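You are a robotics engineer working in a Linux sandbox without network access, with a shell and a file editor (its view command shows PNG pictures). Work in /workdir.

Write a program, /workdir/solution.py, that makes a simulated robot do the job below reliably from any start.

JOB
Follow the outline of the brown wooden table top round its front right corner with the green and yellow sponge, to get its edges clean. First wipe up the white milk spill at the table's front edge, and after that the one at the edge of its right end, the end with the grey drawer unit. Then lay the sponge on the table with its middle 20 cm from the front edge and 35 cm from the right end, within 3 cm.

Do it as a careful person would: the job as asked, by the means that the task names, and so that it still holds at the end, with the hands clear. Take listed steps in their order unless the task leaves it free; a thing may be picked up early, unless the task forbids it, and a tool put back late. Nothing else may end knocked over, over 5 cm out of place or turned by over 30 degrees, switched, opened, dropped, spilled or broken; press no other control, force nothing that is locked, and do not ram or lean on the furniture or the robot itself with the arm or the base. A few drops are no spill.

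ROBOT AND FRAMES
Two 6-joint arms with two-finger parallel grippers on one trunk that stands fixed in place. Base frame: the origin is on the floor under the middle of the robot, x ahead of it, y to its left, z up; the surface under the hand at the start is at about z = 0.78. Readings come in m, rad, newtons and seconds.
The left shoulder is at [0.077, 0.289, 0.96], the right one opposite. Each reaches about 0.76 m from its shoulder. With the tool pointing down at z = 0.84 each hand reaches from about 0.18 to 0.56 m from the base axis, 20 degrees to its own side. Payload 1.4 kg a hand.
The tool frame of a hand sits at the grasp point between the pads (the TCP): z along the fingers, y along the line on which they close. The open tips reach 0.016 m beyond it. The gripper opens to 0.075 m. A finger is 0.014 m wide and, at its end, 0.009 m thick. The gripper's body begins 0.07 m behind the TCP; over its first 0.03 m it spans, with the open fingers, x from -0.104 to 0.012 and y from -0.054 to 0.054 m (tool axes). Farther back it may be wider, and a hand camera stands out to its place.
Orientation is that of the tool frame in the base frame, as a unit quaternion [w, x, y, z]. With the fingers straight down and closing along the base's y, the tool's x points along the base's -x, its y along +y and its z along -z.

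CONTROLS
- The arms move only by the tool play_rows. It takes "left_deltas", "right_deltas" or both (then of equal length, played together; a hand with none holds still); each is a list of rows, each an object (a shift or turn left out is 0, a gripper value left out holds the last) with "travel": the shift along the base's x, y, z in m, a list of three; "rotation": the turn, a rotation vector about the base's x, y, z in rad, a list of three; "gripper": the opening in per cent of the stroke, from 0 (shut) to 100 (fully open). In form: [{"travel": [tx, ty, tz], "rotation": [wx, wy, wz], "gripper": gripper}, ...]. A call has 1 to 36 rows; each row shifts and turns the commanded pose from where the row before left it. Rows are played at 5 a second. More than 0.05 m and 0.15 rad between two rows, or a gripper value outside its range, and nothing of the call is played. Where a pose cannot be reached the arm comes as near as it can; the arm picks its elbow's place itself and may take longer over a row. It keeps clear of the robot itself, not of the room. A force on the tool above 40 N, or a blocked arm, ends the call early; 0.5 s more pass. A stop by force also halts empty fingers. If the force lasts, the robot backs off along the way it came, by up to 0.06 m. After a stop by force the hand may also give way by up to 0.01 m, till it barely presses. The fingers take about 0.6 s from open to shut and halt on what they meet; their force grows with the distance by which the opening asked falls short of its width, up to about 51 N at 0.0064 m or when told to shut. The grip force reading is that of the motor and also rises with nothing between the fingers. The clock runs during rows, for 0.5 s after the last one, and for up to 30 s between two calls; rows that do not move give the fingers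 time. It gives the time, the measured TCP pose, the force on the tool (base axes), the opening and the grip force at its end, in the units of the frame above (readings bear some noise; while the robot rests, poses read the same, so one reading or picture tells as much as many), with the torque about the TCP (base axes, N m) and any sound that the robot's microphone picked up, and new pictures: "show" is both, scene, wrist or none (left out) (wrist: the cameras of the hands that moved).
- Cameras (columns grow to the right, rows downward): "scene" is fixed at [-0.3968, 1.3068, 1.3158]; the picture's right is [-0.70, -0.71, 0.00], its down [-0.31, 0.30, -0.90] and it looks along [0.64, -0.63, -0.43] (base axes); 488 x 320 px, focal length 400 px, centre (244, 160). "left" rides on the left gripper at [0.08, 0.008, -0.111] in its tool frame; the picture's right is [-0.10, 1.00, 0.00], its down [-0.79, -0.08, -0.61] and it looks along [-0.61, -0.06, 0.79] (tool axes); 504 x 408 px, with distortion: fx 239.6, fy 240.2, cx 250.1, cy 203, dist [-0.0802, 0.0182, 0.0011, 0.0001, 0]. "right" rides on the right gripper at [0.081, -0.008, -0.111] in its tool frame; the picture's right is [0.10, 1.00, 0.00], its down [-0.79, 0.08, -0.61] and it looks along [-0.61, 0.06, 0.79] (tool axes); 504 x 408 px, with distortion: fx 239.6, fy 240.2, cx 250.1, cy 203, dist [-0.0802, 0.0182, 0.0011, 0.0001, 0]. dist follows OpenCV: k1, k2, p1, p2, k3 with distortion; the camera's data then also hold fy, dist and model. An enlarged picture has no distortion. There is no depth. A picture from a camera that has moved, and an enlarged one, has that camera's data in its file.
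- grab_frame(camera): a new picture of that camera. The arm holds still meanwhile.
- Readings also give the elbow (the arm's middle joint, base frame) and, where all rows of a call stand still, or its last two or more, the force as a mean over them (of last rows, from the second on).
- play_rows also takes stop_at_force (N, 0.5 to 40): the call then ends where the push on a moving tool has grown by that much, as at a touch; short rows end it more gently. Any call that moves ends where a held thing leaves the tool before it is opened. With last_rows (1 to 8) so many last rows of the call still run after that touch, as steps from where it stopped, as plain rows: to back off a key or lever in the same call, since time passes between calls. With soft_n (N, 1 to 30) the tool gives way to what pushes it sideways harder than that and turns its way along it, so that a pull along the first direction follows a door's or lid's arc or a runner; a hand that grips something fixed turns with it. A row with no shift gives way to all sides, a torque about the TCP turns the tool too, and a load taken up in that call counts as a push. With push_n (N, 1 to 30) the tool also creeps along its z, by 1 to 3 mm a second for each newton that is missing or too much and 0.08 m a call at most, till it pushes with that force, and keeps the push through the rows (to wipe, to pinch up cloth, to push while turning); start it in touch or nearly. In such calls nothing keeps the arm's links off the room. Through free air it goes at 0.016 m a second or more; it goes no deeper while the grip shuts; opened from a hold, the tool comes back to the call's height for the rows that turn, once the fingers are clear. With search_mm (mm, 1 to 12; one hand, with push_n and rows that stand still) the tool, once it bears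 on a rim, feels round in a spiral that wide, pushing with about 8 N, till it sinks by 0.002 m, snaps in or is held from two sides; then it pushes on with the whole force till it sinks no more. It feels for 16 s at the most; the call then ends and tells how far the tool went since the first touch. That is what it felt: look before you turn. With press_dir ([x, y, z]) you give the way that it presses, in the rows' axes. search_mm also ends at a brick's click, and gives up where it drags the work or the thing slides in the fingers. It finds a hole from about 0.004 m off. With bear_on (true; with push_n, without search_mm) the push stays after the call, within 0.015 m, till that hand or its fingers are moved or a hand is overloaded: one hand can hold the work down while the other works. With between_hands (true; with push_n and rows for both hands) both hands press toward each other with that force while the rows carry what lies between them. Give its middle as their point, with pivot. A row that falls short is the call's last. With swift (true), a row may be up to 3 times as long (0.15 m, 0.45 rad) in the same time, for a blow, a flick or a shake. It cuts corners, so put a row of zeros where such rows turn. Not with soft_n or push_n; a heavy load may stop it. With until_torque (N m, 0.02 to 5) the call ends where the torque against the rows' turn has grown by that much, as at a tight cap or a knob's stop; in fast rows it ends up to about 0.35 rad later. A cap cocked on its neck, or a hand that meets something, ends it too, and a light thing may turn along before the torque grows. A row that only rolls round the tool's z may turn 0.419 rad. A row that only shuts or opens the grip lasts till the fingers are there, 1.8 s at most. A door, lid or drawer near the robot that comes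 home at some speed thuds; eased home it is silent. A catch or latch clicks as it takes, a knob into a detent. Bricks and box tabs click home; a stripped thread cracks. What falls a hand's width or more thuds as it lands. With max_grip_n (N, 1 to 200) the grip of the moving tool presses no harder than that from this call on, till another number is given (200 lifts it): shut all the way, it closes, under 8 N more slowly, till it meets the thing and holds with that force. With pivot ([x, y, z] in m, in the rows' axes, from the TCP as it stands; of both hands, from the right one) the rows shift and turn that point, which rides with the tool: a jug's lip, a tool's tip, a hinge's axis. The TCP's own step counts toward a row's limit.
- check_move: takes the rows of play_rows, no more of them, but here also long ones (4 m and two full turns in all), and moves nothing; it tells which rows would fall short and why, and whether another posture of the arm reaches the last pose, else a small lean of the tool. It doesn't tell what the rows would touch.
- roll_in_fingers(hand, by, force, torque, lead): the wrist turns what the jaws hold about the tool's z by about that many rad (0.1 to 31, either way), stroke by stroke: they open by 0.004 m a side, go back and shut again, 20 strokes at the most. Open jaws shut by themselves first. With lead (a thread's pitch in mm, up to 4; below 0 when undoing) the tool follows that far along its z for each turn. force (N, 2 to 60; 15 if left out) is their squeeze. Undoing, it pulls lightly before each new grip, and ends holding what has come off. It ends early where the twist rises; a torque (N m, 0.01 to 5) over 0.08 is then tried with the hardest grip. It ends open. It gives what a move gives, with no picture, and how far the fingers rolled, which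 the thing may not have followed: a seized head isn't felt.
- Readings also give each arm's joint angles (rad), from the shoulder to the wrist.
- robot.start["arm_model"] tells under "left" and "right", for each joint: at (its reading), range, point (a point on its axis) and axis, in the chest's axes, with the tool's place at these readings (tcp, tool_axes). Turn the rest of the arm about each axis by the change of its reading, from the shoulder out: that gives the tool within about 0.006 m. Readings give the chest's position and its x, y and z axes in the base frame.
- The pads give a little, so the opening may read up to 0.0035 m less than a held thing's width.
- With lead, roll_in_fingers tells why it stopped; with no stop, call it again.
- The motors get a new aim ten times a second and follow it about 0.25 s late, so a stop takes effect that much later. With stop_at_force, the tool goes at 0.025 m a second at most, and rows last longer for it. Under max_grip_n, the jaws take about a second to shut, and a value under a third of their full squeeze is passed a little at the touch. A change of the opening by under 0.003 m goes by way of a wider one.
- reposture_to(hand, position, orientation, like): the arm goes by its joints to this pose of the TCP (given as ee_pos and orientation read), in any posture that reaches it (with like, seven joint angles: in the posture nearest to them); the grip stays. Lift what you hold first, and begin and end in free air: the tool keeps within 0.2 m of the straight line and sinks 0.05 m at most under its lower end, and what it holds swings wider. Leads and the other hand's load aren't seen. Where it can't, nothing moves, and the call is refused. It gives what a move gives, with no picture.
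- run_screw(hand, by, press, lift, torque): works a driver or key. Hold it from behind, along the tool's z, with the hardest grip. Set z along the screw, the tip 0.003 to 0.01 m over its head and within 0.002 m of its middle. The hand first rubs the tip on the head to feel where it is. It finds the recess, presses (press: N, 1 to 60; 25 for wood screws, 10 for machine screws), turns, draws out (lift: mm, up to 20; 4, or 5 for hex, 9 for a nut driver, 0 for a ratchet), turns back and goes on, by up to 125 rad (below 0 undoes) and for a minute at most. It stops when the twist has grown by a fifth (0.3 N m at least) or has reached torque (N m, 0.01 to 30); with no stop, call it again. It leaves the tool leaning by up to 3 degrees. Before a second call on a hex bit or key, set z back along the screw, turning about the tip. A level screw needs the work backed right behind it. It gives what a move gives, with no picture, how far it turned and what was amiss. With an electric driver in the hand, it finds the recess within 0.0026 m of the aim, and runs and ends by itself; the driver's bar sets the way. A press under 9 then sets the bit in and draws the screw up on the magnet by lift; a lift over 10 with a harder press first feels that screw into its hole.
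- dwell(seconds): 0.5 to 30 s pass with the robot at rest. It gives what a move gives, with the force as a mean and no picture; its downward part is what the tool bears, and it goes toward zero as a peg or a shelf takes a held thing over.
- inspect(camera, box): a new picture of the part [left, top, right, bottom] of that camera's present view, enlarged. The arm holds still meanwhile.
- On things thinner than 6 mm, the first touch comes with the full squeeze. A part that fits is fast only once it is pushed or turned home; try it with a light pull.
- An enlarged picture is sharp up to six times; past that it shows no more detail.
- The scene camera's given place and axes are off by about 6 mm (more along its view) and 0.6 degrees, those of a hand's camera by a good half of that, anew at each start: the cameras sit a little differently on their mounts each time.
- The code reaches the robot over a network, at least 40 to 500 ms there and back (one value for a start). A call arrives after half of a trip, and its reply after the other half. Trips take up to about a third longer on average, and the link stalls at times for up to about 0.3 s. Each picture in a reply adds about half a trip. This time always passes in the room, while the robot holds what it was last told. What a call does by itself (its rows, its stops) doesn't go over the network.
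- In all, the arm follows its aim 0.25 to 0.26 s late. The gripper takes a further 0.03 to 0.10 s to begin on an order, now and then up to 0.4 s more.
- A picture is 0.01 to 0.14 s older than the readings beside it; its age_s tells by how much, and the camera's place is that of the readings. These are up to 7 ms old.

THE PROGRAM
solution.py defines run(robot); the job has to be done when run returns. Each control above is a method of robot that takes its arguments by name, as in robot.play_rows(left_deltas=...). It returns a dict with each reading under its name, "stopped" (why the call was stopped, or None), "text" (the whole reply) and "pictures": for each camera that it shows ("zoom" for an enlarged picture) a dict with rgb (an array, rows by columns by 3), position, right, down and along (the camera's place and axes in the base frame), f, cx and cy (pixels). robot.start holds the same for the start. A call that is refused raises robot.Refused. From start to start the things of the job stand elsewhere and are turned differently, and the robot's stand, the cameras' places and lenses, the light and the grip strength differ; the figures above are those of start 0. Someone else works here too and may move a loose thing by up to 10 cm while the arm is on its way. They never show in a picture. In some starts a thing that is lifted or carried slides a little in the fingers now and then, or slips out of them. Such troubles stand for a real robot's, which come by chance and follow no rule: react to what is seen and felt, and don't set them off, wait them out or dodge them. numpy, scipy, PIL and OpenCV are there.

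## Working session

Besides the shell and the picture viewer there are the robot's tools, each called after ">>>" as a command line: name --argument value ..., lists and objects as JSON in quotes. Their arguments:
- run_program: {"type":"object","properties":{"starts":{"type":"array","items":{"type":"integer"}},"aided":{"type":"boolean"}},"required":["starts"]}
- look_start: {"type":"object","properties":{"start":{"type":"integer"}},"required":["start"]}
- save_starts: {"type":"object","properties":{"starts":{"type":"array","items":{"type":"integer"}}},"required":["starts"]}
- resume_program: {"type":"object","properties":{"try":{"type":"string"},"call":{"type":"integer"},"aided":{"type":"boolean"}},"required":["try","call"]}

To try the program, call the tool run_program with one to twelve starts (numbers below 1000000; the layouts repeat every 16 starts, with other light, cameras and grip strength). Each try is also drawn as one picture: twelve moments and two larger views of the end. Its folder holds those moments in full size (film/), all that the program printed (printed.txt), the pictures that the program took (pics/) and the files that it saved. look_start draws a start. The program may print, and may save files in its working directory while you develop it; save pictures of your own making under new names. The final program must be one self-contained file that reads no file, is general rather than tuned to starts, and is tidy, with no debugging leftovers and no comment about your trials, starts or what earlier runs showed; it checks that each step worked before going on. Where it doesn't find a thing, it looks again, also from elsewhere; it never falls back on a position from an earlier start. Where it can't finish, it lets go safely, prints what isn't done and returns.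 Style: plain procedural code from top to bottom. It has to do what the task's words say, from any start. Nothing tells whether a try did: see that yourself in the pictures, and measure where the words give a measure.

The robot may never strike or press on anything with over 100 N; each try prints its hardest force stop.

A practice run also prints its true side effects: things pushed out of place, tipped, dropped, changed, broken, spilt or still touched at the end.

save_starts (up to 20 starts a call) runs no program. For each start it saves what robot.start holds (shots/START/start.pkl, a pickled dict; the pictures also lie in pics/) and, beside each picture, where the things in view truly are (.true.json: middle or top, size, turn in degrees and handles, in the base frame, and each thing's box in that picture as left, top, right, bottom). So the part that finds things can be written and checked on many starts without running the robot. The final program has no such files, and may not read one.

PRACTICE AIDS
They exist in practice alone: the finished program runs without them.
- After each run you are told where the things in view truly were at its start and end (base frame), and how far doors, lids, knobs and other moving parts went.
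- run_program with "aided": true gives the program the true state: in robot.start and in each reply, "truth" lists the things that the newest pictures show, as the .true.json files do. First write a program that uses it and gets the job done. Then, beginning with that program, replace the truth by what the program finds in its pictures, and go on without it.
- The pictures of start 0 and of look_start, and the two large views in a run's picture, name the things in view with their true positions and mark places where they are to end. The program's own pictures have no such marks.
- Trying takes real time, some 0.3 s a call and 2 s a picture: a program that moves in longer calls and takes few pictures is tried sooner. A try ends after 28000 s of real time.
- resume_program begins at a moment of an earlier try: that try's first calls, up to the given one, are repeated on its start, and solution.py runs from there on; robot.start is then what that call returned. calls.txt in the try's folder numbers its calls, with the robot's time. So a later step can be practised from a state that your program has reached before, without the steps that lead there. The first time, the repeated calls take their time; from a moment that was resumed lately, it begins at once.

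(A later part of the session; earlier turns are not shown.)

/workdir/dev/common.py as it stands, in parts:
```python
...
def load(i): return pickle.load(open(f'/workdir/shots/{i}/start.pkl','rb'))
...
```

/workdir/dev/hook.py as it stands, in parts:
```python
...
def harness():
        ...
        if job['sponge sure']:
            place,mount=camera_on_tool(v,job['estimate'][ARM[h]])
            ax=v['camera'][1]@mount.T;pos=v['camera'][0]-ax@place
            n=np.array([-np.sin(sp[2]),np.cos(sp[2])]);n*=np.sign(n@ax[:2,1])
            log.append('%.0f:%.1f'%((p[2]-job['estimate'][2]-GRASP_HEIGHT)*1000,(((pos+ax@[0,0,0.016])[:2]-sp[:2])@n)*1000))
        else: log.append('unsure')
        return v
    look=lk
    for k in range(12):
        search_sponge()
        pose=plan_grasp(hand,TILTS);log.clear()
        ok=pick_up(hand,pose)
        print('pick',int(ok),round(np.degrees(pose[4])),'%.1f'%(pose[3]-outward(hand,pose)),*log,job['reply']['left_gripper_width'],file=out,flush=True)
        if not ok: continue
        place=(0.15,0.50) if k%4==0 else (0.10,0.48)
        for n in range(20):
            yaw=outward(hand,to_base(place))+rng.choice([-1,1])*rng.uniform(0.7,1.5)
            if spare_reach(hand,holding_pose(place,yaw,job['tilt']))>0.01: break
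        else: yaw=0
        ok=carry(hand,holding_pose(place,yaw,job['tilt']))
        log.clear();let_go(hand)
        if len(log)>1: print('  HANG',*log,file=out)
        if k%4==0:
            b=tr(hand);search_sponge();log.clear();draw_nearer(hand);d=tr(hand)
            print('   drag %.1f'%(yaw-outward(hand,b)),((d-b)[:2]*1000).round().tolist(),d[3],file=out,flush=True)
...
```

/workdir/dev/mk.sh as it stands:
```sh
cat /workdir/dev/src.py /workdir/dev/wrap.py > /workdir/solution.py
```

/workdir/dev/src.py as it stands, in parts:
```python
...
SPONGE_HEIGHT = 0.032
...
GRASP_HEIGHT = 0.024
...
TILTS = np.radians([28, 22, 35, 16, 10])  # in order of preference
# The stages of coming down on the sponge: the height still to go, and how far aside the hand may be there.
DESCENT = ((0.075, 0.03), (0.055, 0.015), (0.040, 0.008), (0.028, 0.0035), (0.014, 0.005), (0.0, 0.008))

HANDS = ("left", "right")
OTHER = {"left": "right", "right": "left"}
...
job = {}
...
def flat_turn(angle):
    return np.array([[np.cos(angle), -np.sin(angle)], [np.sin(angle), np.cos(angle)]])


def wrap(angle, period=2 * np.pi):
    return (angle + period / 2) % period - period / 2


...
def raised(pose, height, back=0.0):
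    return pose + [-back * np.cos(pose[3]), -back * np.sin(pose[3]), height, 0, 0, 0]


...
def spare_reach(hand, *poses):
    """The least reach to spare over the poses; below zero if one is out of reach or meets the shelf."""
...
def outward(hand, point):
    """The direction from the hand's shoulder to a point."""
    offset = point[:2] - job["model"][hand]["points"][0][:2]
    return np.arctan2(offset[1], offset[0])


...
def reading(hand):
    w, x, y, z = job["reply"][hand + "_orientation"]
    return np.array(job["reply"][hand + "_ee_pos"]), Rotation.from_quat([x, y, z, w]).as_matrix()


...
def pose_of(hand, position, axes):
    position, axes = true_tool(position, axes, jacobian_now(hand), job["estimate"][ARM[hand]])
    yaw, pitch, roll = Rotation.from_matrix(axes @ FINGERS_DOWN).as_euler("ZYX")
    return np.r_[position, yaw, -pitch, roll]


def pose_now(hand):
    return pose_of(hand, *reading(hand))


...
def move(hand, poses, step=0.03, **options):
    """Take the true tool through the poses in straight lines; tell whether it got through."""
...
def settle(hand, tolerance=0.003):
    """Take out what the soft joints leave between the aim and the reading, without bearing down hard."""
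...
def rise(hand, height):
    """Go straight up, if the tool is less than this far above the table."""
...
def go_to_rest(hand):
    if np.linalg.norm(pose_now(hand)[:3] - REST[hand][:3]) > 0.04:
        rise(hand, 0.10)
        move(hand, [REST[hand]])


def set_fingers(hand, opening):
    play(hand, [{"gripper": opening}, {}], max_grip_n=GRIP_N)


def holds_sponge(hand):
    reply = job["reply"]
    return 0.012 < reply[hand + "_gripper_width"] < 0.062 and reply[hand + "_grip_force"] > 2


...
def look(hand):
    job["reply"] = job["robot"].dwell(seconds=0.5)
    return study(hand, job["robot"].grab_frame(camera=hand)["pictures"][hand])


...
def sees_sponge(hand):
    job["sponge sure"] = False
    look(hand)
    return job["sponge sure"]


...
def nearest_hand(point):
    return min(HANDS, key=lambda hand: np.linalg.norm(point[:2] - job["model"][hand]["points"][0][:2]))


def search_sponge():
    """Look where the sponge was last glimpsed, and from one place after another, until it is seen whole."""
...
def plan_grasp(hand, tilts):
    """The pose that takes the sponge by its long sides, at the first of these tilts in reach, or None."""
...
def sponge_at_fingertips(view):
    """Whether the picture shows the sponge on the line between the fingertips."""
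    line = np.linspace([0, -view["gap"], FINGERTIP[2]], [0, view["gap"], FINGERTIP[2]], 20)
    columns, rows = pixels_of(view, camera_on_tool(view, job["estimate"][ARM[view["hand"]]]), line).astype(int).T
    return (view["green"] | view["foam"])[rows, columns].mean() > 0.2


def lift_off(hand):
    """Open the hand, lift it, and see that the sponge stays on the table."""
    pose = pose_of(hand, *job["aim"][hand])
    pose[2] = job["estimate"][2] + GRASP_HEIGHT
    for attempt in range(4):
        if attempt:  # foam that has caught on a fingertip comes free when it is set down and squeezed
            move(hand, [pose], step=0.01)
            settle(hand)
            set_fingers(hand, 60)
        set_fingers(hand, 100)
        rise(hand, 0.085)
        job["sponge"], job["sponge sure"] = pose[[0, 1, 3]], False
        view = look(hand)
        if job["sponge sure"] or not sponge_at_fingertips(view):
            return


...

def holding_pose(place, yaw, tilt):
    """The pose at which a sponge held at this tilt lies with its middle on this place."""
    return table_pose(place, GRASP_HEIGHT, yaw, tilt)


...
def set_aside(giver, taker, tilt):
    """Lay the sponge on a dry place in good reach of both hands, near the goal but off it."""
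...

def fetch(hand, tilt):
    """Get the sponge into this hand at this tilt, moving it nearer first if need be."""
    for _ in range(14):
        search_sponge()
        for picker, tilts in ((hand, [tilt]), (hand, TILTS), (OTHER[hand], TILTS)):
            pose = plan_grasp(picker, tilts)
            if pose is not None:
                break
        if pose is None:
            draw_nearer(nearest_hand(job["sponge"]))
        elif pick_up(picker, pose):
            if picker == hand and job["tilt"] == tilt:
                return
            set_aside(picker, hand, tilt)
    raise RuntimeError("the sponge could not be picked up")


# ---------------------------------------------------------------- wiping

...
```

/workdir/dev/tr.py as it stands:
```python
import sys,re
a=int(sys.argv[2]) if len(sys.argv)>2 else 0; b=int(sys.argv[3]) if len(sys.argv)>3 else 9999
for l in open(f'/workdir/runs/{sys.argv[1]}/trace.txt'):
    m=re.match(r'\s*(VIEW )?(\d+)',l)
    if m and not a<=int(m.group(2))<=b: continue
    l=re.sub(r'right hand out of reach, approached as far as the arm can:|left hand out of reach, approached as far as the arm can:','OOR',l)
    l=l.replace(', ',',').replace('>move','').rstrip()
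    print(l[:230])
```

```bash
cd /workdir/runs; for d in 019_*; do echo == $d; cat $d/stats.txt; done
```

```text
== 019_start1
pick 1 28 -1.2 77:-2.4 56:1.1 40:0.6 27:1.0 14:2.0 -0:2.6 0.0335
   drag -0.7 [-52.0, 12.0] 0.812
pick 1 28 -0.5 78:0.2 58:3.3 38:0.8 27:0.1 13:-0.1 -1:0.1 0.036
pick 1 28 -0.6 76:0.6 65:2.2 38:-0.3 28:-0.2 14:-1.1 1:-0.9 0.0333
  HANG unsure unsure unsure 61:2.1
pick 1 28 -1.3 75:1.8 65:3.7 40:0.2 29:0.2 13:1.4 -0:2.5 0.0348
pick 1 28 -0.5 78:0.7 63:2.0 39:-0.1 28:0.3 13:-1.0 -0:0.1 0.0348
  HANG unsure 62:-3.6
   drag -1.1 [-49.0, 10.0] 0.812
pick 1 28 -1.1 81:-1.7 60:2.9 39:-0.3 28:0.0 14:-0.8 -1:-0.0 0.0374
pick 1 28 -0.9 75:-0.6 67:4.9 38:-1.4 28:-1.1 14:-0.1 0:-0.6 0.0366
pick 1 28 -0.9 75:0.8 66:4.0 39:-1.2 26:-1.1 16:0.5 -1:-0.6 0.0366
  HANG unsure 62:-1.6
pick 1 28 1.3 75:0.5 66:-5.3 39:-0.4 28:0.6 13:-1.2 0:-1.3 0.0342
   drag -0.9 [-52.0, 9.0] 0.812
pick 1 28 -0.9 81:-0.6 58:0.9 40:0.6 28:-0.3 14:-0.1 0:0.9 0.0345
pick 1 28 -1.4 76:2.0 64:3.6 41:0.7 28:1.9 13:2.2 -0:0.7 0.0345
pick 1 28 1.3 75:-2.1 64:-3.9 41:0.3 29:-0.5 14:-1.0 -0:-1.2 0.0338
== 019_start12
pick 1 28 -1.2 74:-7.7 57:-0.2 41:-0.4 27:-0.3 14:-1.3 1:-0.4 0.0365
   drag 0.9 [-51.0, 7.0] 0.812
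pick 1 28 0.9 80:7.5 58:-1.2 40:0.5 29:-0.1 16:0.1 2:-0.2 0.0344
pick 1 28 -1.5 74:2.0 64:3.7 40:-0.2 29:-0.7 14:0.2 -1:-1.1 0.0373
pick 1 28 0.9 76:0.6 63:-3.3 41:-1.8 28:-0.4 15:-0.4 -0:0.5 0.0372
pick 1 28 0.8 76:-0.1 62:-2.0 40:0.6 28:0.1 14:-0.9 1:-0.8 0.0351
   drag 1.5 [-50.0, 6.0] 0.812
pick 1 28 1.4 79:0.5 59:-2.4 40:-0.1 28:0.0 13:-0.0 1:-0.3 0.0352
pick 1 28 -1.3 78:5.1 60:-1.2 40:-2.0 28:-0.9 15:-0.1 -1:-0.5 0.0381
pick 1 28 -1.4 74:0.3 65:4.1 39:-2.3 27:1.3 16:0.4 -1:-1.0 0.0374
pick 1 28 0.9 75:-0.3 66:-3.7 38:-0.5 28:0.6 13:-1.9 1:-0.0 0.0341
   drag -0.8 [-52.0, 11.0] 0.812
pick 1 28 -0.8 80:-0.9 58:-0.6 39:-0.7 28:-0.9 13:-1.7 0:-1.2 0.0356
pick 1 28 -1.5 75:0.7 64:3.7 40:0.3 28:-0.1 14:1.0 -0:0.7 0.0375
pick 1 28 -0.9 77:1.1 63:0.8 39:-1.2 28:-0.7 13:-1.3 -1:-0.3 0.0362
== 019_start2
pick 1 28 -0.5 76:-6.2 60:1.2 39:-1.1 29:-1.3 13:-0.2 1:1.1 0.0342
   drag -1.4 [-50.0, 10.0] 0.812
pick 1 28 -1.4 82:-0.4 59:0.6 38:-1.0 28:0.4 14:0.2 -2:-0.1 0.0366
pick 1 28 -1.0 75:0.7 65:1.5 42:-1.3 27:-1.6 16:-0.8 0:0.1 0.0363
pick 1 28 -1.3 79:3.2 63:1.0 42:1.2 29:-0.0 13:-0.2 -2:-1.1 0.0378
  HANG unsure 62:0.0
pick 1 28 -1.2 74:0.9 66:4.7 42:-0.8 30:-1.0 12:-0.4 -0:-0.4 0.0366
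   drag 0.9 [-51.0, 6.0] 0.812
pick 1 28 0.9 79:5.0 58:-2.9 40:0.1 29:-0.4 14:-0.7 1:-0.1 0.034
pick 1 28 -0.7 76:2.6 68:3.9 40:-1.0 28:0.0 13:-0.5 -1:-0.0 0.0366
pick 1 28 -1.4 75:1.2 66:4.4 42:-1.5 27:-0.4 16:2.7 -2:1.3 0.0379
  HANG unsure 62:1.2
pick 1 28 -1.3 76:0.7 66:3.2 40:-0.9 28:1.3 11:-2.0 3:4.0 0.0342
   drag 1.3 [-47.0, 6.0] 0.812
pick 1 28 -1.5 86:-1.8 58:2.7 40:0.7 28:0.4 14:1.9 -2:0.2 0.0353
pick 1 28 1.1 79:-5.5 64:-4.1 40:1.6 28:-0.1 15:0.8 -3:0.7 0.0385
  HANG unsure 62:-0.2
pick 1 28 0.9 74:-2.3 67:-3.0 42:0.3 28:0.6 14:-0.3 -1:0.8 0.0359
== 019_start6
pick 1 28 -0.6 75:-4.0 59:-1.9 38:-1.7 27:0.6 13:0.3 -0:0.9 0.0356
   drag 0.7 [-49.0, 5.0] 0.812
pick 1 28 0.7 83:3.0 59:-0.5 40:0.2 29:-0.1 13:0.3 2:-0.2 0.0339
pick 1 28 0.6 80:-3.6 66:-2.1 36:2.0 31:-0.2 13:0.2 0:0.2 0.0353
pick 1 28 0.8 76:-3.3 64:-0.7 42:-0.0 29:1.2 14:-0.3 1:0.4 0.0332
pick 1 28 -1.3 79:3.9 63:0.9 42:-0.1 25:-2.5 13:-0.9 -1:2.6 0.0363
  HANG unsure 62:-2.2
   drag 1.4 [-52.0, 5.0] 0.812
pick 1 28 1.3 81:4.7 58:-1.8 41:-0.9 27:0.5 14:0.4 0:-0.3 0.0339
pick 1 28 1.0 79:-5.2 64:-1.8 41:-1.3 29:-0.6 15:0.7 -1:0.3 0.0354
pick 1 28 1.0 75:-2.7 62:-1.7 45:-0.7 29:2.0 16:-1.9 -0:0.3 0.0348
pick 1 28 0.7 76:-2.5 68:-4.2 39:0.6 27:0.9 14:0.5 1:-0.4 0.0338
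   drag 0.9 [-50.0, 8.0] 0.812
pick 1 28 0.8 80:2.2 59:-1.3 40:-1.4 28:-0.1 14:-2.1 2:-1.5 0.0331
pick 1 28 0.8 79:-4.7 62:-1.7 41:-1.0 29:-0.8 14:0.4 -1:0.2 0.036
  HANG unsure 62:-5.7
pick 1 28 1.3 79:-5.9 61:0.8 45:-1.3 27:0.4 15:-0.1 1:0.1 0.0337
== 019_start8
pick 1 28 1.5 75:9.7 55:5.3 43:-2.1 30:-1.7 16:-0.1 1:-1.1 0.0359
   drag 1.2 [-48.0, 1.0] 0.812
pick 1 28 1.1 84:3.2 58:-0.4 40:-0.7 28:-1.4 15:0.4 1:-1.4 0.0344
pick 1 28 0.6 78:-7.9 65:-4.1 37:0.2 29:-1.3 13:0.9 0:-0.2 0.0352
pick 1 28 1.2 80:-5.8 64:-1.8 39:0.6 28:-0.2 14:-2.0 -1:0.0 0.0354
pick 1 28 0.8 77:-3.0 66:-3.8 40:0.0 30:-0.1 12:1.4 2:-1.2 0.0343
   drag 1.5 [-51.0, 1.0] 0.812
pick 1 28 1.4 82:2.2 56:-0.6 42:-1.6 29:0.4 13:-0.1 1:0.9 0.0362
pick 1 28 -1.0 81:4.4 63:-0.4 39:-0.0 28:-0.0 11:-0.5 3:-0.6 0.0338
pick 1 28 -0.9 80:4.4 64:2.7 38:-0.8 28:0.2 14:0.6 1:-0.7 0.0348
pick 1 28 -0.8 78:5.2 64:1.6 38:-1.0 28:-0.6 14:-0.7 0:0.4 0.0355
   drag 1.3 [-49.0, 2.0] 0.812
pick 1 28 1.2 80:1.0 58:-3.5 37:0.4 31:-2.2 13:1.5 0:-2.4 0.0339
  HANG unsure 62:-6.8
pick 1 28 1.3 76:-2.1 67:-5.5 40:0.5 28:0.9 15:0.0 -0:0.7 0.0361
pick 1 28 -1.0 79:3.4 63:1.4 40:0.9 28:-1.2 14:-0.1 -1:-1.0 0.0366
== 019_start9
pick 1 28 0.4 75:1.2 59:1.2 39:1.5 26:1.6 13:-0.4 -2:-0.3 0.0384
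   drag -1.0 [-60.0, 11.0] 0.812
pick 1 28 -0.9 81:-4.6 57:2.7 40:-0.0 26:1.7 14:-1.3 1:0.1 0.0342
pick 1 28 -1.4 76:6.0 60:0.4 43:1.3 27:-1.8 14:1.5 -1:-0.1 0.035
pick 1 28 -0.7 78:4.7 64:2.5 39:0.2 26:-2.1 15:-0.6 0:0.7 0.0354
pick 1 28 -0.8 76:2.3 67:3.9 38:-0.3 28:-1.0 13:-0.2 0:-1.2 0.0352
   drag -1.4 [-53.0, 15.0] 0.812
pick 1 28 -1.4 81:-5.1 59:2.9 39:-1.3 28:1.3 15:1.2 -3:-0.1 0.0391
pick 1 28 -1.0 76:0.4 67:4.1 36:-2.7 29:0.1 14:0.1 -0:0.5 0.0348
pick 1 28 0.9 80:-3.7 63:-2.8 38:-0.3 26:1.1 16:-1.5 -0:1.6 0.0369
pick 1 28 -1.2 76:-0.5 68:2.0 37:-0.3 30:1.3 13:0.7 1:-0.5 0.0355
   drag 0.7 [-50.0, 6.0] 0.812
pick 1 28 0.7 81:4.0 59:-1.9 40:-0.7 27:-0.3 15:-2.6 -2:-0.7 0.0387
pick 1 28 0.8 75:-0.8 67:-4.8 39:-0.5 28:-1.1 15:-0.7 -0:0.4 0.0369
pick 1 28 0.9 76:-0.5 66:-4.6 38:-0.1 29:-1.5 14:-0.5 1:0.3 0.0371
```

```bash
cd /workdir/dev; python - <<'E'
import pickle,glob,numpy as np
for d in sorted(glob.glob('../runs/019_*')):
    s,L=pickle.load(open(d+'/log.pkl','rb'))
    for k,(who,name,kw,r) in enumerate(L,1):
        if name=='grab_frame' and 'let_go' in who:
            t=[a for a in r['truth'] if a['name']=='sponge']
            if t and t[0]['top_z']>0.815:
                j=k
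                while not (L[j-1][1]=='play_rows' and L[j-1][2]['left_deltas'][0].get('gripper')==100): j-=1
                print(d[8:],k,t[0]['centre'],t[0]['top_z'],'tcp',L[k-2][3]['left_ee_pos'],'| open',j,L[j-2][3]['left_ee_pos'],L[j-2][3]['left_gripper_width'],L[j-2][3]['left_grip_force'],L[j-1][3]['left_ee_pos'],L[j-1][3]['left_gripper_width'])
E
python tr.py 019_start1 150 185 | cut -c1-150
```

```text
019_start1 140 [0.435, 0.212, 0.842] 0.86 tcp [0.4299, 0.2159, 0.877] | open 136 [0.433, 0.215, 0.8171] 0.0305 10.4 [0.432, 0.2148, 0.8147] 0.0752
019_start1 148 [0.438, 0.212, 0.841] 0.864 tcp [0.4313, 0.2147, 0.8775] | open 144 [0.4327, 0.2143, 0.8147] 0.0454 5.7 [0.4322, 0.2147, 0.8146] 0.0751
019_start1 157 [0.437, 0.209, 0.84] 0.861 tcp [0.4302, 0.2137, 0.8778] | open 153 [0.4297, 0.213, 0.8148] 0.0462 8.6 [0.4301, 0.2138, 0.8148] 0.0748
019_start1 229 [0.487, 0.236, 0.84] 0.861 tcp [0.4805, 0.24, 0.8783] | open 225 [0.4812, 0.2396, 0.8185] 0.0321 9.5 [0.4801, 0.2401, 0.8166] 0.0748
019_start1 353 [0.436, 0.214, 0.841] 0.864 tcp [0.4273, 0.2055, 0.8722] | open 349 [0.4282, 0.2054, 0.8125] 0.0337 9.4 [0.4278, 0.2055, 0.8109] 0.0751
019_start2 168 [0.487, 0.211, 0.84] 0.868 tcp [0.4773, 0.2217, 0.8672] | open 164 [0.4787, 0.2203, 0.8057] 0.0342 9.2 [0.4765, 0.2209, 0.8031] 0.075
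019_start2 325 [0.489, 0.217, 0.842] 0.863 tcp [0.4799, 0.2225, 0.8678] | open 321 [0.4801, 0.2229, 0.8051] 0.0353 9.5 [0.4802, 0.2229, 0.8051] 0.0749
019_start2 452 [0.488, 0.219, 0.842] 0.869 tcp [0.48, 0.2177, 0.865] | open 448 [0.4826, 0.2177, 0.8038] 0.0348 9.9 [0.4809, 0.218, 0.8015] 0.0749
019_start6 206 [0.536, 0.241, 0.832] 0.86 tcp [0.5217, 0.2336, 0.8674] | open 202 [0.5273, 0.2316, 0.8041] 0.0334 9.8 [0.5217, 0.2335, 0.8011] 0.0749
019_start6 454 [0.488, 0.208, 0.84] 0.861 tcp [0.4772, 0.2072, 0.8669] | open 450 [0.4785, 0.2082, 0.806] 0.0333 9.1 [0.4769, 0.208, 0.8028] 0.0751
019_start8 415 [0.485, 0.261, 0.84] 0.863 tcp [0.4756, 0.2582, 0.8679] | open 411 [0.4819, 0.2577, 0.8061] 0.0311 10.0 [0.4761, 0.2586, 0.8002] 0.0749
150 164.9 harness>let_go>lift_off>settle l 1 err [3,0,1] p [0.4339,0.2143,0.817] F [0.7,0.9,2.9] w 0.0751 0.0
151 165.7 harness>let_go>lift_off>settle l 1 err [0,0,-1] p [0.4308,0.2148,0.8144] F [-4.4,-0.1,0.8] w 0.0751 0.1
152 169.0 harness>let_go>lift_off>set_fingers l 2 err [-1,-1,-1] p [0.4297,0.213,0.8148] F [3.2,0.7,0.2] w 0.0462 8.6 ['stopped in row 2 (left hand): 
153 170.2 harness>let_go>lift_off>set_fingers l 2 err [0,1,0] p [0.4301,0.2138,0.8148] F [1.0,0.4,0.1] w 0.0748 0.0
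154 171.8 harness>let_go>lift_off>rise l 5 err [-4,1,-7] p [0.4249,0.2148,0.8698] F [-0.8,0.1,-1.6] w 0.0748 0.0
155 172.5 harness>let_go>lift_off>rise>settle l 1 err [1,0,1] p [0.4301,0.2135,0.8778] F [3.5,0.2,-2.9] w 0.0748 0.0
   VIEW 157 left 0.1s table [0.3244,-0.2548,0.7827,0.0311] sp False ([0.4095,0.2279,-1.5057],[0.1,0.4799]) true [0.437,0.209,0.84] 0.861
158 175.8 harness>let_go>lift_off l 7 err [5,-1,11] p [0.4362,0.2135,0.827] F [-0.4,0.2,2.0] w 0.0748 0.0
159 176.6 harness>let_go>lift_off>settle l 1 err [3,0,1] p [0.4335,0.2139,0.8165] F [1.9,0.2,1.6] w 0.0748 0.1
160 179.7 harness>let_go>lift_off>set_fingers l 2 err [2,-1,0] p [0.4328,0.2137,0.8153] F [-0.3,0.8,2.3] w 0.0451 6.4
161 180.9 harness>let_go>lift_off>set_fingers l 2 err [1,0,-1] p [0.4323,0.2139,0.8143] F [-1.9,0.6,0.8] w 0.0748 0.0
162 182.5 harness>let_go>lift_off>rise l 5 err [-5,0,-10] p [0.4268,0.2141,0.8668] F [0.7,0.5,-2.9] w 0.0748 0.0
163 183.3 harness>let_go>lift_off>rise>settle l 1 err [1,0,0] p [0.4323,0.2141,0.8767] F [-0.7,-0.1,-1.4] w 0.0748 0.1
   VIEW 165 left 0.2s table [0.3243,-0.2538,0.7829,0.0288] sp True ([0.4106,0.2249,1.6509],[0.1,0.476]) true [0.429,0.21,0.796] 0.812
166 185.4 harness>pick_up>come_down l 1 err [1,1,0] p [0.431,0.213,0.891] F [0.6,0.8,-1.7] w 0.0748 0.0
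   VIEW 168 left 0.2s table [0.3243,-0.2532,0.783,0.0279] sp True ([0.4104,0.2243,1.6458],[0.0994,0.4749]) true [0.429,0.21,0.796] 0.812
169 187.7 harness>pick_up>come_down l 1 err [3,-1,11] p [0.4324,0.2107,0.8817] F [-3.7,0.3,0.2] w 0.0748 0.1
   VIEW 171 left 0.2s table [0.3243,-0.2533,0.7831,0.0276] sp True ([0.4102,0.2243,1.6436],[0.0991,0.475]) true [0.429,0.21,0.796] 0.812
172 190.0 harness>pick_up>come_down l 2 err [0,0,0] p [0.4292,0.2114,0.8559] F [-0.9,1.2,2.1] w 0.0748 0.0
   VIEW 174 left 0.2s table [0.3241,-0.2531,0.7832,0.0272] sp True ([0.411,0.2252,1.6488],[0.0999,0.4757]) true [0.429,0.21,0.796] 0.812
175 192.3 harness>pick_up>come_down l 2 err [0,0,1] p [0.4302,0.2124,0.8448] F [0.2,0.5,1.7] w 0.0748 0.0
   VIEW 177 left 0.2s table [0.324,-0.2527,0.7833,0.0266] sp True ([0.4118,0.226,-1.4886],[0.1005,0.4761]) true [0.429,0.21,0.796] 0.812
178 194.7 harness>pick_up>come_down l 2 err [1,-1,-1] p [0.4317,0.2129,0.8285] F [-0.3,-1.0,1.9] w 0.0748 0.1
   VIEW 180 left 0.2s table [0.3238,-0.2525,0.7834,0.0269] sp True ([0.4119,0.2279,1.6478],[0.101,0.4779]) true [0.429,0.21,0.796] 0.812
181 197.0 harness>pick_up>come_down l 2 err [0,0,0] p [0.4318,0.2157,0.8152] F [-1.1,-0.5,3.6] w 0.0748 0.0
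   VIEW 183 left 0.2s table [0.3237,-0.2523,0.7835,0.0273] sp True ([0.4111,0.2287,1.6456],[0.1005,0.4784]) true [0.429,0.21,0.796] 0.812
184 202.5 harness>pick_up>set_fingers l 2 err [1,0,0] p [0.4322,0.2153,0.8148] F [3.4,0.2,1.6] w 0.0348 9.6
185 204.0 harness>carry>rise l 2 err [-6,1,-11] p [0.4263,0.2166,0.8307] F [-0.2,-0.3,-1.9] w 0.0317 9.6
END table [0.3224,-0.2483,0.7842,0.0317] {'front': [0.0625,0.2946],'end': [0.148,0.072]}
END left [-0.8,-0.8,2.1,3.7,3.6,-0.6] [-3.8,0.6,-0.0,-2.1,-2.4,2.9]
END right [2.2,-0.6,0.2,-2.3,-0.6,0.3] [5.4,11.0,-0.5,1.6,0.9,1.8]
```

```bash
cd /workdir/dev; grep -h "stopped" ../runs/019_*/trace.txt | sed 's/.*\[.stopped/stopped/' | sort | uniq -c | cut -c1-220; python - <<'E'
s=open('src.py').read()
def rep(a,b,n=1):
    global s
    assert s.count(a)==n,(s.count(a),a)
    s=s.replace(a,b)
rep('''# The stages of coming down on the sponge: the height still to go, and how far aside the hand may be there.
DESCENT = ((0.075, 0.03), (0.055, 0.015), (0.040, 0.008), (0.028, 0.0035), (0.014, 0.005), (0.0, 0.008))
''','''# The stages of coming down on the sponge and of leaving it: a height, and how far aside the hand may be there.
DESCENT = ((0.075, 0.03), (0.055, 0.015), (0.040, 0.008), (0.028, 0.0035), (0.014, 0.005), (0.0, 0.008))
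ASCENT = ((0.0, 0.02), (0.007, 0.02), (0.013, 0.02), (0.020, 0.02), (0.032, 0.02))
''')
a=s.index('def lift_off(hand):'); b=s.index('def holding_pose(')
s=s[:a]+'''def steer(hand, pose, stages):
    """Take the hand through heights over a pose at the sponge, centring it by a picture at each.

    A fingertip that rubs on the sponge tips it over or catches in it. Each step starts from where the
    hand has got to, and all lead the same way, so that the joints' friction keeps its direction.
    Give the pose as steered, or None if the hand is not over the sponge.
    """
    for height, tolerance in stages:
        expected = job["sponge"]
        if not (move(hand, [raised(pose, height)], step=max(0.008, height / 2.5)) and sees_sponge(hand)):
            return None
        x, y, angle = job["sponge"] - expected
        pose = pose + [x, y, 0, wrap(angle, np.pi), 0, 0]
        miss = pose_now(hand) - pose
        along, aside = np.abs(miss[:2] @ flat_turn(pose[3]))
        if aside > tolerance or along > tolerance + 0.01 or abs(wrap(miss[3])) > 0.05 + 10 * tolerance:
            return None
        job["aim"][hand] = reading(hand)
    return pose


def let_go(hand):
    """Set the sponge down if it is still held, open and lift the hand, and see that the sponge stays behind."""
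    pose, held = pose_of(hand, *job["aim"][hand]), holds_sponge(hand)
    pose[2] = job["estimate"][2] + GRASP_HEIGHT
    for _ in range(4):
        job["sponge"] = pose[[0, 1, 3]]
        if held:
            move(hand, [pose], step=0.008)
            settle(hand)
            set_fingers(hand, 65)  # this also frees foam that has caught on a fingertip
        set_fingers(hand, 100)
        if held:
            steer(hand, pose, ASCENT)
        rise(hand, 0.085)
        job["sponge sure"] = False
        held = sponge_at_fingertips(look(hand)) and not job["sponge sure"]
        if not held:
            return


def pick_up(hand, pose):
    """Take the sponge at this pose; tell whether it is in the hand."""
    if steer(hand, pose, DESCENT) is not None:
        set_fingers(hand, 0)
        job["tilt"], job["sponge sure"] = pose[4], False
    if not holds_sponge(hand):
        let_go(hand)
    return holds_sponge(hand)


def draw_nearer(hand):
    """Set the fingertips on a sponge that is too far to grasp, just beyond its middle, and draw it nearer."""
    top = np.r_[job["sponge"][:2], job["estimate"][2] + SPONGE_HEIGHT, outward(hand, job["sponge"]), max(TILTS), 0]
    pose = raised(top, 0.005, back=-0.005)
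    if spare_reach(hand, pose, raised(pose, 0.075)) < 0:
        raise RuntimeError("the sponge lies out of reach")
    pose = steer(hand, pose, DESCENT[:3])
    if pose is not None:
        set_fingers(hand, 25)
        if move(hand, [pose], step=0.008):
            settle(hand)
            move(hand, [raised(pose, 0.0, back=0.06)], step=0.008)
        rise(hand, 0.07)
    let_go(hand)


'''+s[b:]
a=s.index('def fetch(hand, tilt):'); b=s.index('# ---------------------------------------------------------------- wiping')
s=s[:a]+'''def plan_fetch(hand, tilt):
    """The hand that should go to the sponge, and its grasp, or None if no hand can grasp it there."""
    for picker, tilts in ((hand, [tilt]), (hand, TILTS), (OTHER[hand], TILTS)):
        pose = plan_grasp(picker, tilts)
        if pose is not None:
            return picker, pose
    return nearest_hand(job["sponge"]), None


def fetch(hand, tilt):
    """Get the sponge into this hand at this tilt, moving it nearer first if need be."""
    for _ in range(14):
        search_sponge()
        picker, pose = plan_fetch(hand, tilt)
        go_to_rest(OTHER[picker])
        rise(picker, 0.08)
        if pose is None:
            draw_nearer(picker)
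        elif pick_up(picker, pose):
            if picker == hand and job["tilt"] == tilt:
                return
            set_aside(picker, hand, tilt)
    raise RuntimeError("the sponge could not be picked up")


'''+s[b:]
open('src.py','w').write(s)
h=open('hook.py').read()
h=h.replace("if len(log)>1: print('  HANG',*log,file=out)","print('  put',*log,file=out)").replace("if k%4==0:","if k%6==0:").replace("k%4==0","k%6==0").replace("range(12)","range(10)")
open('hook.py','w').write(h)
E
cat src.py wrap.py hook.py > ../solution.py; python -c "import src"; awk 'length>120' src.py; grep -n "lift_off\|come_down" src.py
```

```text
      5 stopped in row 2 (left hand): the held thing left the tool; the commanded pose is now the measured one']
```

>>> run_program --starts '[1,6,2,8,14,13]' --aided true

```text
start 1: the program ran to its end; ended at 530 s after 536 calls; force stops 0; side effects: sponge was laid on the spill, not wiped over it; picture: runs/020_start1/film.png
truly, at the start (base frame, m): sponge middle [0.439, 0.214, 0.796]; table front strip top [0.457, 0.6, 0.78], turned -90.0 degrees; parcel scale tare button middle [0.626, -0.2, 0.844], slid to -0.0 (shut 0.0, open 0.002)
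truly, at the end (base frame, m): sponge middle [0.433, 0.214, 0.796]; table front strip top [0.457, 0.6, 0.78], turned -90.0 degrees
truly, parts that move: parcel scale tare button slides from 0 (shut) to 2 (open) mm: -0 at the start, -0 to -0 on the way, -0 at the end
not done: wiping up the spill at the front; wiping up the spill at the end; following the outline round the corner; laying the sponge in its place

start 6: the program ran to its end; ended at 587 s after 538 calls; force stops 0; side effects: sponge was laid on the spill, not wiped over it; picture: runs/020_start6/film.png
truly, at the start (base frame, m): sponge middle [0.56, 0.115, 0.796]; table front strip top [0.507, 0.6, 0.78], turned -90.0 degrees; parcel scale tare button middle [0.676, -0.2, 0.844], slid to -0.0 (shut 0.0, open 0.002)
truly, at the end (base frame, m): sponge middle [0.482, 0.213, 0.796]; table front strip top [0.507, 0.6, 0.78], turned -90.0 degrees
truly, parts that move: parcel scale tare button slides from 0 (shut) to 2 (open) mm: -0 at the start, -0 to -0 on the way, -0 at the end
not done: wiping up the spill at the front; wiping up the spill at the end; following the outline round the corner; laying the sponge in its place

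start 2: the program ran to its end; ended at 632 s after 541 calls; force stops 0; side effects: sponge was laid on the spill, not wiped over it; picture: runs/020_start2/film.png
truly, at the start (base frame, m): sponge middle [0.523, 0.257, 0.796]; table front strip top [0.507, 0.6, 0.78], turned -90.0 degrees
truly, at the end (base frame, m): sponge middle [0.483, 0.218, 0.796]; table front strip top [0.507, 0.6, 0.78], turned -90.0 degrees
truly, parts that move: parcel scale tare button slides from 0 (shut) to 2 (open) mm: -0 at the start, -0 to -0 on the way, -0 at the end
not done: wiping up the spill at the front; wiping up the spill at the end; following the outline round the corner; laying the sponge in its place

start 8: the program ran to its end; ended at 666 s after 535 calls; force stops 0; side effects: sponge was laid on the spill, not wiped over it; picture: runs/020_start8/film.png
truly, at the start (base frame, m): sponge middle [0.528, 0.312, 0.796]; table front strip top [0.507, 0.65, 0.78], turned -90.0 degrees; parcel scale tare button middle [0.676, -0.15, 0.844], slid to -0.0 (shut 0.0, open 0.002)
truly, at the end (base frame, m): sponge middle [0.481, 0.268, 0.796]; table front strip top [0.507, 0.65, 0.78], turned -90.0 degrees
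truly, parts that move: parcel scale tare button slides from 0 (shut) to 2 (open) mm: -0 at the start, -0 to -0 on the way, -0 at the end
not done: wiping up the spill at the front; wiping up the spill at the end; following the outline round the corner; laying the sponge in its place

start 14: the program ran to its end; ended at 646 s after 540 calls; force stops 0; side effects: sponge was laid on the spill, not wiped over it; picture: runs/020_start14/film.png
truly, at the start (base frame, m): sponge middle [0.435, 0.237, 0.796]; table front strip top [0.507, 0.55, 0.78], turned -90.0 degrees
truly, at the end (base frame, m): sponge middle [0.481, 0.168, 0.796]; table front strip top [0.507, 0.55, 0.78], turned -90.0 degrees
truly, parts that move: parcel scale tare button slides from 0 (shut) to 2 (open) mm: -0 at the start, -0 to -0 on the way, -0 at the end
not done: wiping up the spill at the front; wiping up the spill at the end; following the outline round the corner; laying the sponge in its place

start 13: the program ran to its end; ended at 551 s after 540 calls; force stops 0; side effects: sponge was laid on the spill, not wiped over it; picture: runs/020_start13/film.png
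truly, at the start (base frame, m): sponge middle [0.392, 0.25, 0.796]; table front strip top [0.457, 0.65, 0.78], turned -90.0 degrees; parcel scale tare button middle [0.626, -0.15, 0.844], slid to -0.0 (shut 0.0, open 0.002)
truly, at the end (base frame, m): sponge middle [0.431, 0.264, 0.796]; table front strip top [0.457, 0.65, 0.78], turned -90.0 degrees
truly, parts that move: parcel scale tare button slides from 0 (shut) to 2 (open) mm: -0 at the start, -0 to -0 on the way, -0 at the end; undo key slides from 0 (shut) to 3 (open) mm: -0 at the start, -0 to -0 on the way, -0 at the end
not done: wiping up the spill at the front; wiping up the spill at the end; following the outline round the corner; laying the sponge in its place
```

```bash
cd /workdir/runs; for d in 020_*; do echo == $d; grep -v "^pick 1" $d/stats.txt; grep -c "^pick 1" $d/stats.txt; done
```

```text
== 020_start1
  put -0:-0.8 -1:3.9 8:2.8 21:-1.9 31:1.2 61:1.9
   drag 1.1 [-49.0, 8.0] 0.812
  put -3:-2.9 5:-3.4 10:-0.4 18:0.8 28:-1.3 61:-1.0
  put -2:0.5 3:2.9 9:0.8 20:-1.1 32:-0.4 61:0.4
  put -4:4.4 1:3.7 13:1.6 17:1.8 32:0.2 62:-0.2
  put -4:4.8 -2:4.9 12:-0.9 20:-2.4 32:0.7 60:0.3
  put -8:4.6 -3:3.6 14:-1.9 19:-0.7 31:-1.0 61:-0.4
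  put -2:-1.2 1:-3.3 5:-3.3 18:-1.7 32:-0.8 61:-0.4
   drag -1.3 [-51.0, 9.0] 0.812
  put -4:-3.7 -3:-5.1 17:1.3 20:1.1 30:-4.9 61:-4.0
  put -2:-3.3 -1:-4.7 13:1.3 20:0.6 29:-3.3 61:-3.6
  put -2:-1.4 -1:-3.6 13:-2.1 20:-0.2 33:0.2 60:-0.2
10
== 020_start13
  put -2:-5.9 -1:-5.8 5:-3.5 21:1.8 31:1.5 59:1.0
   drag -1.3 [-54.0, 3.0] 0.812
  put -1:0.6 -1:4.6 11:-0.4 20:-2.0 32:-0.8 59:-0.7
  put -1:-3.1 1:-6.2 8:-1.5 20:0.0 31:-1.0 62:-0.8
  put 1:0.1 -0:5.4 6:3.8 20:-1.1 33:1.1 60:1.2
  put -7:5.2 -2:5.0 13:-1.4 20:-1.7 31:2.6 60:2.1
  put 2:-1.0 1:-3.0 6:-4.6 20:-0.5 32:-0.8 59:-0.3
  put 3:-1.0 -1:-2.3 4:-3.4 19:1.6 31:-1.0 60:-2.8
   drag -1.4 [-50.0, 3.0] 0.812
  put -1:0.4 3:4.0 9:-0.1 18:0.9 31:1.3 59:1.7
  put -2:1.1 -2:5.4 13:0.9 20:-1.0 34:-0.1 61:0.7
  put -1:-1.2 1:-5.1 9:-1.4 21:0.4 31:-3.2 61:-2.0
10
== 020_start14
  put -1:-2.0 -1:-6.3 2:-5.7 15:1.0 30:1.3 61:0.9
   drag -1.2 [-49.0, 13.0] 0.812
  put -1:-0.8 3:-1.8 5:-1.8 17:0.3 31:0.5 62:1.2
  put -2:-2.7 5:-4.0 8:-0.6 13:-1.9 33:2.5 60:3.0
  put -1:-1.0 0:-3.5 10:-1.5 18:-1.5 32:-2.1 62:-1.0
  put -3:1.2 -4:5.2 7:3.3 16:1.0 35:-1.7 59:-1.0
  put -3:-1.3 1:-4.6 13:1.2 14:0.6 30:-0.4 59:-1.9
  put -1:0.4 -1:5.1 5:0.1 23:-2.8 29:3.0 61:2.2
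   drag 0.8 [-45.0, 10.0] 0.812
  put -2:0.5 -3:4.9 10:-0.0 21:0.2 30:-1.1 61:-1.6
  put -5:5.2 -6:5.1 13:-1.8 21:-1.7 30:1.6 61:1.7
  put 1:-0.3 0:-4.7 6:-2.7 21:-0.2 31:-0.5 62:0.5
10
== 020_start2
  put -3:1.2 -1:4.3 5:2.4 20:-2.2 31:-1.6 62:-2.4
   drag 0.9 [-47.0, 7.0] 0.812
  put -4:2.1 -4:5.8 10:-0.7 20:-1.3 30:2.1 61:2.8
  put -2:0.6 -3:5.0 9:1.4 21:-1.1 30:2.3 61:1.0
  put -2:0.1 -2:2.0 12:0.9 22:-1.0 30:1.4 62:-0.4
  put -7:-6.5 -2:-5.4 9:-0.4 15:-2.2 32:1.9 60:1.8
  put -0:-1.7 2:-2.3 9:-2.0 13:-1.0 32:1.9 62:2.4
  put -1:-1.7 -0:-5.4 5:-3.9 21:0.7 31:-1.6 60:0.7
   drag -1.4 [-49.0, 8.0] 0.812
  put -5:1.2 -4:5.2 11:-0.6 19:0.5 31:1.0 61:0.2
  put -1:-0.8 -1:-5.9 10:-1.7 23:-1.0 31:-2.4 61:-1.4
  put -5:3.7 -2:4.1 9:-0.2 20:-1.9 31:1.2 62:1.5
10
== 020_start6
  put -2:1.6 -0:2.5 9:1.1 21:-1.6 34:-1.8 60:-2.3
   drag 0.8 [-59.0, 7.0] 0.812
  put 0:-1.1 -1:-5.5 4:-3.5 22:2.1 34:1.1 60:1.4
  put -2:0.6 -2:4.7 8:2.7 20:0.3 30:0.4 62:-0.6
  put -0:-0.9 1:-3.4 6:-1.3 19:2.4 29:0.7 60:1.7
  put 1:-1.1 3:-3.0 5:-3.6 18:-2.5 33:1.0 60:0.9
  put -1:1.1 2:4.0 7:1.5 21:-1.0 29:2.5 61:2.6
  put -2:-3.0 2:-4.6 2:-4.3 19:0.3 30:-1.4 62:-0.4
   drag -1.1 [-51.0, 11.0] 0.812
  put -2:-1.4 2:-1.4 9:-0.2 13:-0.7 33:2.1 59:2.2
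  put 0:-0.4 0:2.4 5:2.8 20:-0.4 33:-1.8 61:-1.7
  put -1:-0.7 1:-1.1 4:-1.6 20:-0.3 33:1.3 60:0.8
10
== 020_start8
  put -1:-0.5 -1:0.8 7:3.3 21:-0.8 32:-0.1 60:-1.1
   drag 0.8 [-55.0, 3.0] 0.812
  put -2:-0.7 -2:-4.7 5:-3.1 21:0.8 34:3.2 58:-0.3
  put -2:-1.7 -1:-4.0 14:-0.5 20:-0.7 33:-0.5 63:0.3
  put -1:0.1 -2:-2.9 11:-4.3 20:-2.5 33:0.0 61:1.1
  put -1:-0.5 -1:4.0 8:1.2 21:-1.2 33:1.4 59:1.4
  put -9:-4.6 -6:-4.1 16:1.0 20:-1.2 30:0.8 60:-0.2
  put -1:0.8 -0:4.1 4:2.9 21:-0.9 30:1.2 60:0.9
   drag 1.3 [-53.0, 1.0] 0.812
  put -1:-0.3 3:-3.8 8:-1.5 19:2.1 33:2.0 58:0.5
  put -2:-0.1 -2:4.3 9:2.2 20:-0.6 32:-0.4 62:-0.2
  put -1:0.1 -2:-5.1 11:-1.3 20:-0.2 32:-0.8 61:-0.2
10
```

```bash
cd /workdir/dev; grep -h "stopped" ../runs/020_*/trace.txt | sed 's/.*\[.stopped/stopped/' | sort | uniq -c | cut -c1-220; cp src.py src_v2.py; sh mk.sh
```

```text
(no output)
```

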